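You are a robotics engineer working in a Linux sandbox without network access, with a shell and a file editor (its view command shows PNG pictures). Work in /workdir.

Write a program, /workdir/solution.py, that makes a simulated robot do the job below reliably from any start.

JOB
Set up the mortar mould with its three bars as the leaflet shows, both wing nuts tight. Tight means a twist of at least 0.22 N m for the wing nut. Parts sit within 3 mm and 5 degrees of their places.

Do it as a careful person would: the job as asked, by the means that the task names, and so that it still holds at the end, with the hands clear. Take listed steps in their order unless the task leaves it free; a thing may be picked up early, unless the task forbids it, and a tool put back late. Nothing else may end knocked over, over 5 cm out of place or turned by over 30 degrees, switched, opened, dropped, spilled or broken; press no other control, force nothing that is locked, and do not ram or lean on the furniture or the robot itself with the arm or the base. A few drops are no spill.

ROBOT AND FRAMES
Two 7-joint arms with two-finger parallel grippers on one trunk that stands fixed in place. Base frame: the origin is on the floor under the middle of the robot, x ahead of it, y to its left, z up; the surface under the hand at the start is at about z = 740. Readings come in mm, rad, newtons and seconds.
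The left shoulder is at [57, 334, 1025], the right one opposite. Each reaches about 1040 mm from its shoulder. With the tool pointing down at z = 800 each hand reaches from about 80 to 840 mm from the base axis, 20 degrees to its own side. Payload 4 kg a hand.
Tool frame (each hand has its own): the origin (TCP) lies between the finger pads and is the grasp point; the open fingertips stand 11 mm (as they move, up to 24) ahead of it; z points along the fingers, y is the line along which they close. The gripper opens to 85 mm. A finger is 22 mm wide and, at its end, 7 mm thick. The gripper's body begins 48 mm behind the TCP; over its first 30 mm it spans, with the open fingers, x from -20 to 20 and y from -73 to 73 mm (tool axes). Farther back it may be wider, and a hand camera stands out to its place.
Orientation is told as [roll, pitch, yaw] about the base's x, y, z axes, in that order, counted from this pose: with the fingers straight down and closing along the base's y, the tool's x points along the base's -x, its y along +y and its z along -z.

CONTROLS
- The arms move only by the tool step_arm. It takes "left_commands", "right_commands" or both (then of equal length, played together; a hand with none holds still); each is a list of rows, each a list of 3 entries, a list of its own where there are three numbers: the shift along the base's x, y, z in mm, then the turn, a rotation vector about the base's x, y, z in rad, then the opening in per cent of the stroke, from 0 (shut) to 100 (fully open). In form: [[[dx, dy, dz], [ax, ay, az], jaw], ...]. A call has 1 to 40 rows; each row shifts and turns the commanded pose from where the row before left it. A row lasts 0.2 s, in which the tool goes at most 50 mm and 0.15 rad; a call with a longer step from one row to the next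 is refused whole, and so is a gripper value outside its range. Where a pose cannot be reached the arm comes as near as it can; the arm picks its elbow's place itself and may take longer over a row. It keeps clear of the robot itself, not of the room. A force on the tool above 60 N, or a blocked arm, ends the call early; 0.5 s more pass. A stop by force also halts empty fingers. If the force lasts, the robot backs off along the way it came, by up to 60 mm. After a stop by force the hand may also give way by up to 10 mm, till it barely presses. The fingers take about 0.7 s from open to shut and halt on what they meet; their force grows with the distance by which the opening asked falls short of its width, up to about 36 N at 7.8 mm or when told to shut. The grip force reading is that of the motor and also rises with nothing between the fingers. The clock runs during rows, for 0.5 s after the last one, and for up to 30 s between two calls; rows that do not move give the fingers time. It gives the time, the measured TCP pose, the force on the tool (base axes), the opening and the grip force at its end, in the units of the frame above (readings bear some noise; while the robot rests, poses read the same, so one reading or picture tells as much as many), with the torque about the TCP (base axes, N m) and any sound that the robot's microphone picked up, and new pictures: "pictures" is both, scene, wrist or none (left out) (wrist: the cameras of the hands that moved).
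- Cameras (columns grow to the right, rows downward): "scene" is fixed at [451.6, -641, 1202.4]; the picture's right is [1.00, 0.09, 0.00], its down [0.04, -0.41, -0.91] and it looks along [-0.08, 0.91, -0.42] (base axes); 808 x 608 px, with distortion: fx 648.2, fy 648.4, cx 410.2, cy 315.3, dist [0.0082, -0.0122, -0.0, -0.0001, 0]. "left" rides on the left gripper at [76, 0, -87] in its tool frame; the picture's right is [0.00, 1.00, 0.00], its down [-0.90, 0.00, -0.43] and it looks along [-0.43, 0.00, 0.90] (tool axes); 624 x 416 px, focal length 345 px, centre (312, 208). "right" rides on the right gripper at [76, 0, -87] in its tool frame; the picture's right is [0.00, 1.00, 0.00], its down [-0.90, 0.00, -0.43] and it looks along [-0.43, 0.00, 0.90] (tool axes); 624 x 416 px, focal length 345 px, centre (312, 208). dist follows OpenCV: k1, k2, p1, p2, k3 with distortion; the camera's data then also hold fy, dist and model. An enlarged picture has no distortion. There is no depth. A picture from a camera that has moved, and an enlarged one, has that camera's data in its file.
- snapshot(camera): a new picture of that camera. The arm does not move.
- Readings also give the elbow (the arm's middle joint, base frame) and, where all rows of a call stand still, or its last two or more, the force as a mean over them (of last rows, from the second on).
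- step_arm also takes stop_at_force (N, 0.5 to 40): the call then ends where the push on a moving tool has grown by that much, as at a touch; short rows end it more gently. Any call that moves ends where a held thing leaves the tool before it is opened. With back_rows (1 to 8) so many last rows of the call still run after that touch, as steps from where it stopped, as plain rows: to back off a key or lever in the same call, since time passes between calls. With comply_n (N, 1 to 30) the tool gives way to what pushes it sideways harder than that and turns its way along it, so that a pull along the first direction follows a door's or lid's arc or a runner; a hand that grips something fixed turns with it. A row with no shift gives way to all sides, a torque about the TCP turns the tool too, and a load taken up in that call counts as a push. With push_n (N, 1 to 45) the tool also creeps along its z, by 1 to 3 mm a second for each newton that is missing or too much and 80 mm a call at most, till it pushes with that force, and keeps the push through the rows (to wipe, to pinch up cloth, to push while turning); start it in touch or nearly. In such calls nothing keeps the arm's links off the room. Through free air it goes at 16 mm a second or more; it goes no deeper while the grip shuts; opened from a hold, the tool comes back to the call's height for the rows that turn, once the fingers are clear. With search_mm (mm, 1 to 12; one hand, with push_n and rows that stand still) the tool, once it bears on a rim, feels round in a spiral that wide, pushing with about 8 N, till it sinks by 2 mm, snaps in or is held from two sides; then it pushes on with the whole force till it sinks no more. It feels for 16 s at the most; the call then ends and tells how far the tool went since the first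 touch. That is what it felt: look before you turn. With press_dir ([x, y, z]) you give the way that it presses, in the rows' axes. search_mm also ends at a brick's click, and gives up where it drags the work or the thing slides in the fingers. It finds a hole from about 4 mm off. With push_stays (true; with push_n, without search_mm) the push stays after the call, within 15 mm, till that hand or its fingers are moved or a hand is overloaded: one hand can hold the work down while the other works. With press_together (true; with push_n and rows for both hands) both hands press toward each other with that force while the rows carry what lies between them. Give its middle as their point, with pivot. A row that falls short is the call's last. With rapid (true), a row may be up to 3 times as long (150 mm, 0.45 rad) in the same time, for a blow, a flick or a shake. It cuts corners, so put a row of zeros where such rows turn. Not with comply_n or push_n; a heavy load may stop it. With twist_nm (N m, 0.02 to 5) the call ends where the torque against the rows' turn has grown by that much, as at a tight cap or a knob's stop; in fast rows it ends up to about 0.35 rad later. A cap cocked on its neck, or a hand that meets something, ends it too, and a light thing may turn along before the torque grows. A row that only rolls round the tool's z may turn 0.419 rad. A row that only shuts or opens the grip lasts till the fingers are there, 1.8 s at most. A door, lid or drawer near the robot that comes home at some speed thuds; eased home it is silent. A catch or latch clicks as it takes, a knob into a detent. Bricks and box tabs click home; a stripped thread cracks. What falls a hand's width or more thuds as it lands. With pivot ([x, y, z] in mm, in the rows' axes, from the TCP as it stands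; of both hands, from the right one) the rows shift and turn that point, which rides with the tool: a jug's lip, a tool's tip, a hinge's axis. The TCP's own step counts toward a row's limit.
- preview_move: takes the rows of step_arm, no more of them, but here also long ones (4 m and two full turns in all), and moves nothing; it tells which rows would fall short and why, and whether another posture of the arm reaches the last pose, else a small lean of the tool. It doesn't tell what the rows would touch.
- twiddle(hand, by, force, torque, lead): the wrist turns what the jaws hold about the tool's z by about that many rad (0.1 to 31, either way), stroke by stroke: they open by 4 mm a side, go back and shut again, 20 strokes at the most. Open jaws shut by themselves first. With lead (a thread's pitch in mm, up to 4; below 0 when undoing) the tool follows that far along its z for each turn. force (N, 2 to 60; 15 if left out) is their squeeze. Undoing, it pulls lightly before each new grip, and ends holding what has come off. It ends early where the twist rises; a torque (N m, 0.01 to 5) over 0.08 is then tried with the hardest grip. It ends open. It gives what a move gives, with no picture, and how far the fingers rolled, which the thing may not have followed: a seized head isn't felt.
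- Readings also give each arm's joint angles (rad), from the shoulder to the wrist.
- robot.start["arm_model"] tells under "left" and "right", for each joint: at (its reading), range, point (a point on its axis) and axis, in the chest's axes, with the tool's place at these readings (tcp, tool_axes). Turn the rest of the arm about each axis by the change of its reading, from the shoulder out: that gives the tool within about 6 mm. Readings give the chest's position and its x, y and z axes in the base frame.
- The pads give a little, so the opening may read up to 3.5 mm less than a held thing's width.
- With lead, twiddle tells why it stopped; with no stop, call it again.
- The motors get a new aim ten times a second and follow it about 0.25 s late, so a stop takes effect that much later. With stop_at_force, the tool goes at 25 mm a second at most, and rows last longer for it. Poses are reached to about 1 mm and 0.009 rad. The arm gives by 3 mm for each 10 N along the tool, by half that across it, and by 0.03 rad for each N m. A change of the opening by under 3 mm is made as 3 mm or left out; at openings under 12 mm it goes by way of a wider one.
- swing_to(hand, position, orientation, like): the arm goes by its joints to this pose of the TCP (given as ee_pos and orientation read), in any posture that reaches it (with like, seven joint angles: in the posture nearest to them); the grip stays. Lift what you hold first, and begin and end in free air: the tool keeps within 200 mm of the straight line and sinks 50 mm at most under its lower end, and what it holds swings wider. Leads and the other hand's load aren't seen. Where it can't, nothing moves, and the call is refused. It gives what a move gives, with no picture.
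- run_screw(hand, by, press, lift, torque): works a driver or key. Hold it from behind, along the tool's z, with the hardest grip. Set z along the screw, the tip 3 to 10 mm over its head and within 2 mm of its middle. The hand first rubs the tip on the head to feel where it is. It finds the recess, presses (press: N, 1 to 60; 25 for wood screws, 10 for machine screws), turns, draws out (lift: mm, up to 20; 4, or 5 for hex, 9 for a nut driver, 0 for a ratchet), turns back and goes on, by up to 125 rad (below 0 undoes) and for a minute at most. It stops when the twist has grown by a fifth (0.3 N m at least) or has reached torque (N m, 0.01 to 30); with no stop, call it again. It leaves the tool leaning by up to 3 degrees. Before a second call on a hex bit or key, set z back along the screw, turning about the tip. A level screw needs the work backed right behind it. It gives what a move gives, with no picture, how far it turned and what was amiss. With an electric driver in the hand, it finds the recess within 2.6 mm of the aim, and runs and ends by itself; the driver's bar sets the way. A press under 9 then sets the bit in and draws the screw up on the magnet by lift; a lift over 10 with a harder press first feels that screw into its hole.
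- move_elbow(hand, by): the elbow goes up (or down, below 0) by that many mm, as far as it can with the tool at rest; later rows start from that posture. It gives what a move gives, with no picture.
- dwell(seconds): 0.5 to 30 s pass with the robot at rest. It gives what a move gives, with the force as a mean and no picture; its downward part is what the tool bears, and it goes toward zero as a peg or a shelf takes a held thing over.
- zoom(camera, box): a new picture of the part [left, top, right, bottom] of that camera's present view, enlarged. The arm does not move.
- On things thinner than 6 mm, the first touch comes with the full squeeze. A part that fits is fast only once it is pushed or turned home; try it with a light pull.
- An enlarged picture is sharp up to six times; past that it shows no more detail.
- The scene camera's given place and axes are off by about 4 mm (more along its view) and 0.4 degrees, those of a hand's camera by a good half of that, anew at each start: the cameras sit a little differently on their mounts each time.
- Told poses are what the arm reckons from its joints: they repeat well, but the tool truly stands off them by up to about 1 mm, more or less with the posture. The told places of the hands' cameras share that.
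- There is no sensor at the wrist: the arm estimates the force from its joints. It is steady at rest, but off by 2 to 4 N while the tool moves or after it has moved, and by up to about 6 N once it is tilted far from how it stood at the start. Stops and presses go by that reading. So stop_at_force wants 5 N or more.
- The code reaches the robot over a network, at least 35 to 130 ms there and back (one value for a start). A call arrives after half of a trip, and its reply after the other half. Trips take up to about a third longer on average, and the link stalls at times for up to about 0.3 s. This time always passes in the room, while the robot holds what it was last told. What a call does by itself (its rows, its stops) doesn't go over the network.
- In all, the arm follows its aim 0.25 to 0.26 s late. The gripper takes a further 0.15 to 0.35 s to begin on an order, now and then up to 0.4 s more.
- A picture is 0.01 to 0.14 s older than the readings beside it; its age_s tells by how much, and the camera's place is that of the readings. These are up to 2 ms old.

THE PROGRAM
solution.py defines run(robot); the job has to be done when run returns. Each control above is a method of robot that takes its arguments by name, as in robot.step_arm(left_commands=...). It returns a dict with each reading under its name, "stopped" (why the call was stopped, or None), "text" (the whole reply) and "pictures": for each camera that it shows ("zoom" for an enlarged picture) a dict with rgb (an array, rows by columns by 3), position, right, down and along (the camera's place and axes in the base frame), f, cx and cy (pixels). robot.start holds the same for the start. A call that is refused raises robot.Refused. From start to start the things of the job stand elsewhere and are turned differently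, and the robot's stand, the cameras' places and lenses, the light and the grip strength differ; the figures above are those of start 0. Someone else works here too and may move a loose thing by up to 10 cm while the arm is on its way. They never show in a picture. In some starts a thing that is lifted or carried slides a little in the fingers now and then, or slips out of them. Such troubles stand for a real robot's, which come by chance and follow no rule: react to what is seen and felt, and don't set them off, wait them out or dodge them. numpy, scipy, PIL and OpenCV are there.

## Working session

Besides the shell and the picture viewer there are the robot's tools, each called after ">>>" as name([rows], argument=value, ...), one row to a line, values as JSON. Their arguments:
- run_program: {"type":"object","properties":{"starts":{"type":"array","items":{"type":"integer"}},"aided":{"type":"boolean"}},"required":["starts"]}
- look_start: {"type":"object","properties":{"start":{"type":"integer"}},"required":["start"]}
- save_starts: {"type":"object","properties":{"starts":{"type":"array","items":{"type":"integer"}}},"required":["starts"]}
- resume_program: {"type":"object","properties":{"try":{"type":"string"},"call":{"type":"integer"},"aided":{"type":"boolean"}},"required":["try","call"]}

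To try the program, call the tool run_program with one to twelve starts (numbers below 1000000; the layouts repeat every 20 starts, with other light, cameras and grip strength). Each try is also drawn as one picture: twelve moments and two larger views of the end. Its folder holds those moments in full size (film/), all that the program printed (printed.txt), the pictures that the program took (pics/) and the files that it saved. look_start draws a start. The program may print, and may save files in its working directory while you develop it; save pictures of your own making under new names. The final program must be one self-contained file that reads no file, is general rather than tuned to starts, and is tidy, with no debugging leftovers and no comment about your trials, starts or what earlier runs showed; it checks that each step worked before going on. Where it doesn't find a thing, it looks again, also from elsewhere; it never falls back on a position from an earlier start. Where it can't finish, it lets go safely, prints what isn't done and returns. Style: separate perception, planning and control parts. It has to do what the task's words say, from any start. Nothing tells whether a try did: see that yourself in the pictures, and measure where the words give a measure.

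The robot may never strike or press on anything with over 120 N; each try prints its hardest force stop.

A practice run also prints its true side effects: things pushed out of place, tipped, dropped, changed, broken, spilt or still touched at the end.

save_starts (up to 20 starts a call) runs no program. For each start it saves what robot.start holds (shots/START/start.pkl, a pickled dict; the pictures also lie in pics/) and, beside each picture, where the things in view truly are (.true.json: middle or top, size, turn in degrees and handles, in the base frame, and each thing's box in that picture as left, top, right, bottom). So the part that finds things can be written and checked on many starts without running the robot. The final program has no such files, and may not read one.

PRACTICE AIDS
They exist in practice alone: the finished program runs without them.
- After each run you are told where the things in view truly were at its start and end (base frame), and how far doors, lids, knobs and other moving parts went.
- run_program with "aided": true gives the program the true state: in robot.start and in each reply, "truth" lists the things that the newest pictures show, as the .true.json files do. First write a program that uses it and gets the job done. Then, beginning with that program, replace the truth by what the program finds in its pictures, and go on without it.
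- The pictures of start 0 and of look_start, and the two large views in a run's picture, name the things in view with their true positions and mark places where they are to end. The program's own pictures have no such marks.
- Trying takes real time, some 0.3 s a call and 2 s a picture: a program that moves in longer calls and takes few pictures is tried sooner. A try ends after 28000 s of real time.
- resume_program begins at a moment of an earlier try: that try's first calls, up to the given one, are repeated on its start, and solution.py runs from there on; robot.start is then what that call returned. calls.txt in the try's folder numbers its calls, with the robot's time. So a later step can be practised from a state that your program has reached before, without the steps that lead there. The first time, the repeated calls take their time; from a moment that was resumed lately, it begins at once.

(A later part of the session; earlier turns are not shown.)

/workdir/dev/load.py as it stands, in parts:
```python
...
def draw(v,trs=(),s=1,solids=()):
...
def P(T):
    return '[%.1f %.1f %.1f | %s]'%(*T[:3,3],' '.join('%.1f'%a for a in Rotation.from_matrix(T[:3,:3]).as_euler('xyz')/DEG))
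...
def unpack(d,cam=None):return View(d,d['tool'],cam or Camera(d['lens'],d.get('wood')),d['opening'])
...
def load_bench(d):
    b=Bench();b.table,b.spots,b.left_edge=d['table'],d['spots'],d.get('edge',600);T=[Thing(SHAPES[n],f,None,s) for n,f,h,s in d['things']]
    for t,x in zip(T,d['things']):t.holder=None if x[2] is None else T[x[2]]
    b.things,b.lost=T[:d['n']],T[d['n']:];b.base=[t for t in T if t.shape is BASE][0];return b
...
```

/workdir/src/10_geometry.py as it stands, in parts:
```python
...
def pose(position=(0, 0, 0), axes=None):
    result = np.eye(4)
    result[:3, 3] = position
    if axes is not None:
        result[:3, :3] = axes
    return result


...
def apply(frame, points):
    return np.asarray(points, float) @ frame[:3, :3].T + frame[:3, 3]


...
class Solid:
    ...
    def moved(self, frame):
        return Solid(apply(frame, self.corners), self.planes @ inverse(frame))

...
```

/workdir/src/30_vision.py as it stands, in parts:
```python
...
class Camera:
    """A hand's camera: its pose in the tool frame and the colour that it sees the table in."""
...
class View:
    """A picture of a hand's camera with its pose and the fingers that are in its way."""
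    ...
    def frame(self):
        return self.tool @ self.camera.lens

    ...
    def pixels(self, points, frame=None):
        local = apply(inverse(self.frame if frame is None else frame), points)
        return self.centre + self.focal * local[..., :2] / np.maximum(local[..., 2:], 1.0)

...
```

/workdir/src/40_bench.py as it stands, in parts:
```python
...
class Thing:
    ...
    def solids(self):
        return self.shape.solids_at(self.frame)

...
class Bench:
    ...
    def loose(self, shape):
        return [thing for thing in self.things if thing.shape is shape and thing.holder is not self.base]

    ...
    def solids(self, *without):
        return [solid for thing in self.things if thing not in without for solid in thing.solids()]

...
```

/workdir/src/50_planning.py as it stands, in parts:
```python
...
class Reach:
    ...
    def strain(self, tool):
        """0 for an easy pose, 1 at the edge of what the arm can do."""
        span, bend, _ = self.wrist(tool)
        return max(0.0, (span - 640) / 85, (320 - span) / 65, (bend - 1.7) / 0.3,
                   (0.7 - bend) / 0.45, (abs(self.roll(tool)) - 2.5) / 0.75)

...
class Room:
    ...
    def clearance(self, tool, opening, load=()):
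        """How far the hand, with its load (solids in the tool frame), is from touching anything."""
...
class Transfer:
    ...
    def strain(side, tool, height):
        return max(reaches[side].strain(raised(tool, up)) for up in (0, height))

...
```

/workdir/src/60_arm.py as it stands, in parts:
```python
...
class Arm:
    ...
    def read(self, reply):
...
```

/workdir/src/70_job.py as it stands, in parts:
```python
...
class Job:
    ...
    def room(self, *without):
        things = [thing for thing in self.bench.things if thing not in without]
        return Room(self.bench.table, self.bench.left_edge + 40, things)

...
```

```bash
cd /workdir; for s in 4 11; do echo "--- $s"; W=170 ./lg runs/024_start$s | sed -n '/== 8/,/== 11/p' | grep -e twist -e PRINT -e '==' -e ' ! ' -e ' ~ ' -e 'above_seat wing nut -\?[0-9]' | awk '/twist/{printf "%s@%s ", $4,$6; next}{print "\n" $0}' | grep -v '^$'; done
```

```text
--- 4
248 484s == 8 a wing nut on its stud
286 567s above_seat wing nut 6.31
0.03@0.3 0.03@1.3 -0.11@2.3 -0.09@3.3 0.09@4.3 0.06@5.3 0.17@6.3 0.01@7.3 -0.10@8.3 -0.05@9.0 
349 704s == 9 a wing nut on its stud
404 822s above_seat wing nut 5.88
0.03@0.3 0.09@1.3 -0.11@2.3 -0.08@3.3 -0.03@4.3 -0.01@5.3 0.09@6.3 0.06@7.3 -0.05@8.3 -0.02@9.0 
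467 962s == 10 both wing nuts tight
468 962s above_seat wing nut 1.44
0.01@0.2 0.03@0.5 0.03@0.8 -0.01@1.0 0.00@1.2 0.02@1.5 0.01@1.8 0.03@2.0 0.01@2.2 0.04@2.5 0.02@2.7 0.02@3.0 0.12@3.3 0.53@3.5 
528 1093s above_seat wing nut 0.98
0.08@0.2 0.00@0.3 0.03@0.6 0.03@0.8 0.02@1.1 0.02@1.3 0.02@1.6 0.09@1.8 0.07@2.1 0.11@2.3 0.19@2.6 0.11@2.8 0.18@3.1 1.20@3.3 
586 1217s PRINT Setback with both wing nuts tight: the mould is not where it was.
597 1241s above_seat wing nut -0.57
0.43@0.2 
607 1263s above_seat wing nut 0.19
1.27@0.2 
616 1282s above_seat wing nut -0.53
618 1288s above_seat wing nut -0.22
618 1288s == 11 the black bar in its hole
--- 11
162 344s == 8 a wing nut on its stud
198 427s above_seat wing nut 6.09
-0.01@0.8 -0.06@1.8 -0.03@2.8 0.07@3.8 0.07@4.8 0.15@5.8 0.12@6.8 0.17@7.8 0.13@8.8 -0.01@9.0 
255 568s == 9 a wing nut on its stud
310 676s above_seat wing nut 6.61
0.07@1.0 -0.01@2.0 0.01@3.0 0.01@4.0 0.10@5.0 0.00@6.0 0.05@7.0 0.00@8.0 -0.07@9.0 
365 808s == 10 both wing nuts tight
366 808s above_seat wing nut 1.16
0.01@0.2 0.02@0.5 0.03@0.8 0.00@1.0 0.02@1.2 0.00@1.5 -0.01@1.8 0.04@2.0 0.02@2.2 0.00@2.5 -0.01@2.7 0.07@3.0 0.11@3.3 0.39@3.5 
421 934s above_seat wing nut 0.83
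0.03@0.2 0.00@0.3 0.04@0.6 0.01@0.8 -0.01@1.1 0.05@1.3 0.05@1.6 0.01@1.8 0.07@2.1 -0.02@2.3 0.06@2.6 -0.01@2.8 0.26@3.1 1.13@3.3 
476 1055s PRINT Setback with both wing nuts tight: the mould is not where it was.
487 1080s above_seat wing nut 0.36
1.95@0.2 
497 1107s above_seat wing nut -0.69
502 1121s ! step_arm None ["left hand out of reach, approached as far as the arm can: row 1 (row 1: the arm can't take that pose from this posture; short by 0.0 mm and 0.
502 1121s PRINT Setback with both wing nuts tight: the left arm stopped: out of reach.
510 1134s above_seat wing nut -0.15
1.49@0.2 
520 1154s above_seat wing nut -0.03
1.99@0.2 
529 1170s above_seat wing nut -0.54
531 1177s above_seat wing nut -0.48
531 1177s == 11 the black bar in its hole
```

```bash
cd /workdir; W=150 ./lg runs/024_start8 | sed -n '/== 7/,$p' | grep -e inserted -e above_seat -e follow_mould | head -14;  W=150 ./lg runs/024_start7 | grep -B5 'stands 4';  W=200 ./lg runs/024_start9 | grep -B3 -A8 'left the tool'; W=400 ./lg runs/024_start11 | grep -B3 'out of reach,'
```

```text
172 390s #89 follow_mould mould sup 0.88 n311 [ 0.5 0.3 -0.5 0.5 0.1 1.3]
174 391s #92 follow_mould mould sup 0.85 n238 [-0. 0. -0.8 0.4 0.1 -2.1]
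175 396s inserted [-0.8 -0.4 1.3 -3.4 3.8 -0.3] F[0.1 1.4 3. ] M[-0.24 0.16 -0.14] op17.9 q7 0.61
179 401s #93 follow_mould mould sup 0.80 n460 [-0.1 -0.1 -1.1 -0. 0.4 1.7]
179 401s #94 above_seat bar guide sup 0.74 n212 [-0. -0.2 0.3 0. -0.5 -4.1]
179 401s #95 above_seat bar guide sup 0.80 n212 [-0.8 -0.2 3. 1. 17. -3.2]
179 401s above_seat bar guide 5.13
191 423s #100 follow_mould mould sup 0.87 n307 [ 0.1 0.1 -0.6 0.5 0.1 -1.5]
194 426s #103 follow_mould mould sup 0.83 n297 [ 0.2 0.2 -0.7 0.3 0.1 0.1]
195 431s inserted [-0.7 -0.4 1.2 -1.5 3.2 4.1] F[ 0.8 -0.3 3.2] M[-0.38 0.09 0.17] op17.9 q7 0.71
199 436s #104 follow_mould mould sup 0.84 n434 [-0.6 -0.1 -1. -0.1 0.6 1.4]
199 436s #105 above_seat bar guide sup 0.76 n216 [ 0.2 -0.2 0.3 -0. 0.2 -2.6]
199 436s #106 above_seat bar guide sup 0.82 n214 [-0.5 -0.1 2.9 0.6 18.5 -1.9]
199 436s above_seat bar guide 5.18
147 352s inserted [ 0. 0.1 19.1 -1.8 1.9 1.4] F[ 1. -0.6 -3. ] M[0.18 0.23 0.25] op8.1 q7 -1.88
151 357s #81 follow_mould mould sup 0.77 n799 [-0.1 -0.2 -0.1 -0.4 0.1 0.4]
151 357s #82 above_seat divider sup 0.84 n54 [ 0.1 -0.3 0. 0.3 0.1 1.8]
151 357s #83 above_seat divider sup 0.91 n54 [ 0. -0.2 3.1 23.8 3.4 4.3]
151 357s above_seat divider 3.64
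151 357s PRINT Setback with a divider in its grooves: the divider stands 4 mm above its seat.
82 201s #39 follow divider sup 0.75 n54 [ -0. 0.3 -0.1 -6.1 0.1 -10.8]
84 204s #40 follow divider sup 0.81 n82 [ 0. 0. -0. -2.1 -3.1 18. ]
87 210s picked F[ 0.3 -0.1 -2.2] M[ 0.04 0. -0.12] op7.9 q7 -1.21
88 212s ! step_arm stopped in row 11 (left hand): the held thing left the tool; the commanded pose is now the measured one [] [417.4, 63.2, 910.1] [-0.7, -1.5, 0.0]
88 212s ~ ['heard: thud']
88 212s PRINT Setback with a divider in its grooves: the left arm stopped: the divider slipped out.
98 235s elbow {'hand': 'left', 'by': 18.516138560146686} [249.2, 276.1, 1397.1]
101 241s elbow {'hand': 'left', 'by': 28.67870904962774} [249.1, 277.2, 1397.0]
102 241s revise2 edge 640.00 3 views; lost ['divider']
102 241s accept | rejected divider 0.93 divider 0.83 divider 0.16
102 241s accept | rejected divider 0.23
102 241s accept divider 0.51 [376 -27 744] | rejected divider 0.30 divider 0.30 divider 0.10
--
121 280s plan 0.1s divider left 0.00 grip[0.0 0.0 51.5 | 180.0 0.0 -90.0] 0
123 283s #52 follow divider sup 0.71 n56 [ -0.1 0.4 -0. -6.5 -0.8 -16.3]
125 286s #53 follow divider sup 0.75 n82 [ 0.3 -0.4 -0.1 -2.8 -1.2 -4.9]
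128 292s ! step_arm stopped in row 6 (left hand): the held thing left the tool; the commanded pose is now the measured one [] [325.3, -55.1, 825.3] [0.2, 1.1, -1.9]
128 292s PRINT Setback with a divider in its grooves: the left arm stopped: the divider slipped out.
140 323s revise3 edge 640.00 3 views; lost ['divider']
140 323s accept divider 0.86 [326 -55 746] | rejected divider 0.36 divider 0.34 divider 0.27
140 323s revised in 0s; lost []
140 323s plan 0.1s divider left 0.00 grip[0.0 0.0 51.5 | 180.0 0.0 -90.0] 0
143 335s #54 follow divider sup 0.93 n36 [-0.1 0.1 -0.1 -8.4 -0.5 -3.5]
145 337s #55 follow divider sup 0.93 n59 [-0.2 0. -0. -1.9 0.8 -1.1]
148 343s picked F[-0.5 -0.1 -2.4] M[ 0.02 -0.1 0.2 ] op7.9 q7 -1.61
497 1107s #146 follow_mould mould sup 0.83 n817 [-0.1 -0.3 -0.1 2.4 -0.7 2.1]
497 1107s #147 above_seat wing nut sup 0.76 n205 [ 0. 0.2 -0.7 1.1 -1.2 16.6]
497 1107s above_seat wing nut -0.69
502 1121s ! step_arm None ["left hand out of reach, approached as far as the arm can: row 1 (row 1: the arm can't take that pose from this posture; short by 0.0 mm and 0.07 rad)"] [567.3, 250.4, 848.2] [0.6, -1.0, -0.8]
```

```bash
cd /workdir; cat > dev/plan_map.py <<'E'
def plan_map(b,path='/tmp/a.png',extra=(),s=1.0,area=((150,-450),(1000,750))):
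    (x0,y0),(x1,y1)=area;im=np.full((int((x1-x0)*s),int((y1-y0)*s),3),255,np.uint8)
    px=lambda p:np.round(np.column_stack([(y1-p[:,1])*s,(x1-p[:,0])*s])).astype(np.int32)
    for p in px(b.spots):cv2.circle(im,tuple(p),1,(0,160,0),-1)
    for t in b.things:
        for so in t.solids():cv2.polylines(im,[cv2.convexHull(px(so.corners))],True,(0,0,0),1)
    for so in extra:cv2.polylines(im,[cv2.convexHull(px(so.corners))],True,(0,0,255),1)
    if path:cv2.imwrite(path,im)
    return im
def offline_job(ck):
    d=pickle.load(open(ck,'rb'))
    class R:start=d['start']
    j=Job(R);j.bench=load_bench(d['bench'])
    for r in j.reaches.values():r.leftmost=j.bench.left_edge-110
    return j
E
cat dev/plan_map.py >> dev/load.py; rm dev/plan_map.py
cat > /tmp/t1.py <<'E'
exec(open('/workdir/dev/load.py').read())
j=offline_job('runs/024_start10/ck_9.pkl');j2=offline_job('runs/024_start9/ck_5.pkl')
cv2.imwrite('/tmp/a.png',np.hstack([plan_map(x.bench,None,s=.8) for x in(j,j2)]))
nut=j.bench.loose(NUT)[0];room=j.room(nut)
for g in RIGHTING_GRIPS[NUT]:print(P(g.hold),'%.1f'%room.clearance(nut.frame@g.hold,g.opening),['%.1f'%r.strain(nut.frame@g.hold) for r in j.reaches.values()])
E
python3 /tmp/t1.py
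```

```text
[0.0 15.8 19.5 | 90.0 90.0 0.0] -14.6 ['0.0', '1.6']
[0.0 17.9 21.2 | -180.0 75.0 90.0] -16.5 ['0.4', '1.2']
[0.0 18.3 23.1 | -180.0 60.0 90.0] -18.7 ['1.4', '0.9']
[0.0 18.0 24.8 | -180.0 55.0 90.0] -18.1 ['1.1', '0.8']
[0.0 17.6 26.4 | -180.0 50.0 90.0] -19.4 ['0.8', '0.7']
[0.0 16.9 28.0 | -180.0 45.0 90.0] -20.4 ['0.5', '0.7']
[0.0 16.1 29.4 | -180.0 40.0 90.0] -21.8 ['0.6', '0.7']
[0.0 15.1 30.7 | -180.0 35.0 90.0] -21.8 ['0.6', '0.6']
[0.0 15.8 19.5 | 90.0 -90.0 0.0] -14.6 ['0.8', '1.6']
[-0.0 17.9 21.2 | -180.0 -75.0 -90.0] -16.5 ['0.7', '1.2']
[-0.0 18.3 23.1 | -180.0 -60.0 -90.0] -18.7 ['1.4', '0.9']
[-0.0 18.0 24.8 | -180.0 -55.0 -90.0] -18.1 ['1.1', '0.8']
[-0.0 17.6 26.4 | -180.0 -50.0 -90.0] -19.4 ['0.8', '0.7']
[-0.0 16.9 28.0 | -180.0 -45.0 -90.0] -20.4 ['0.4', '0.7']
[-0.0 16.1 29.4 | -180.0 -40.0 -90.0] -21.8 ['0.0', '0.7']
[-0.0 15.1 30.7 | -180.0 -35.0 -90.0] -25.9 ['0.0', '0.6']<sys>:0: UserWarning: Gimbal lock detected. Setting third angle to zero since it is not possible to uniquely determine all angles.
```

View /tmp/a.png

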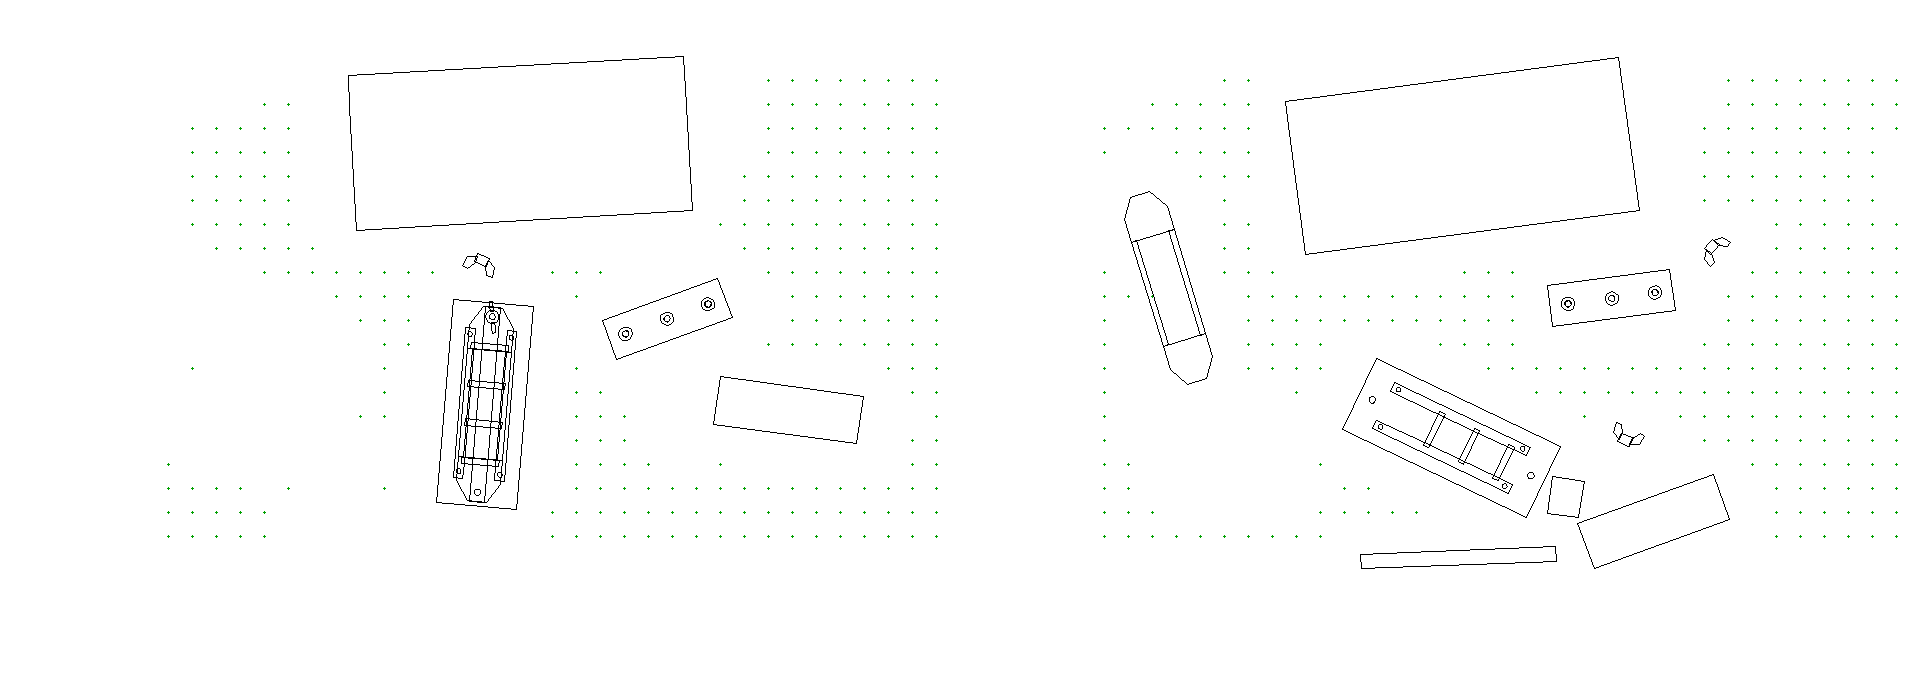

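```bash
cd /workdir; cat > /tmp/t1.py <<'E'
exec(open('/workdir/dev/load.py').read())
ims=[]
for s in (0,7):
    st=pickle.load(open(f'shots/{s}/start.pkl','rb'))
    class R:start=st
    p=st['pictures']['scene'];arm=Arm(R,'right')
    cam=pose(p['position'],Rotation.from_matrix(np.column_stack([p[k] for k in('right','down','along')])).as_matrix())
    v=View(p,pose(),Camera(cam),85);c=(v.pixels(apply(arm.tool,[0,0,-90]))*3).astype(int)
    im=draw(v,(),3,[x.moved(arm.tool) for x in WRIST_SOLIDS]);im=cv2.copyMakeBorder(im,400,400,400,400,0);ims.append(im[c[1]+50:c[1]+750,c[0]+150:c[0]+650])
def crop(run,n,place,s,h):
    d=pickle.load(open(f'runs/{run}/revise{n}.pkl','rb'));out=[]
    for x in d['views'][1:]:
        v=unpack(x);c=(v.pixels(np.array(place,float))*s).astype(int);im=cv2.copyMakeBorder(draw(v,(),s),h,h,h,h,0);out.append(im[c[1]:c[1]+2*h,c[0]:c[0]+2*h])
    return np.vstack(out)
ims+=[crop('022_start0',2,(457,568,746),1.3,175),crop('024_start9',2,(379,-7,744),3,175)]
cv2.imwrite('/tmp/a.png',np.hstack(ims))
E
python3 /tmp/t1.py
```

```text
(no output)
```

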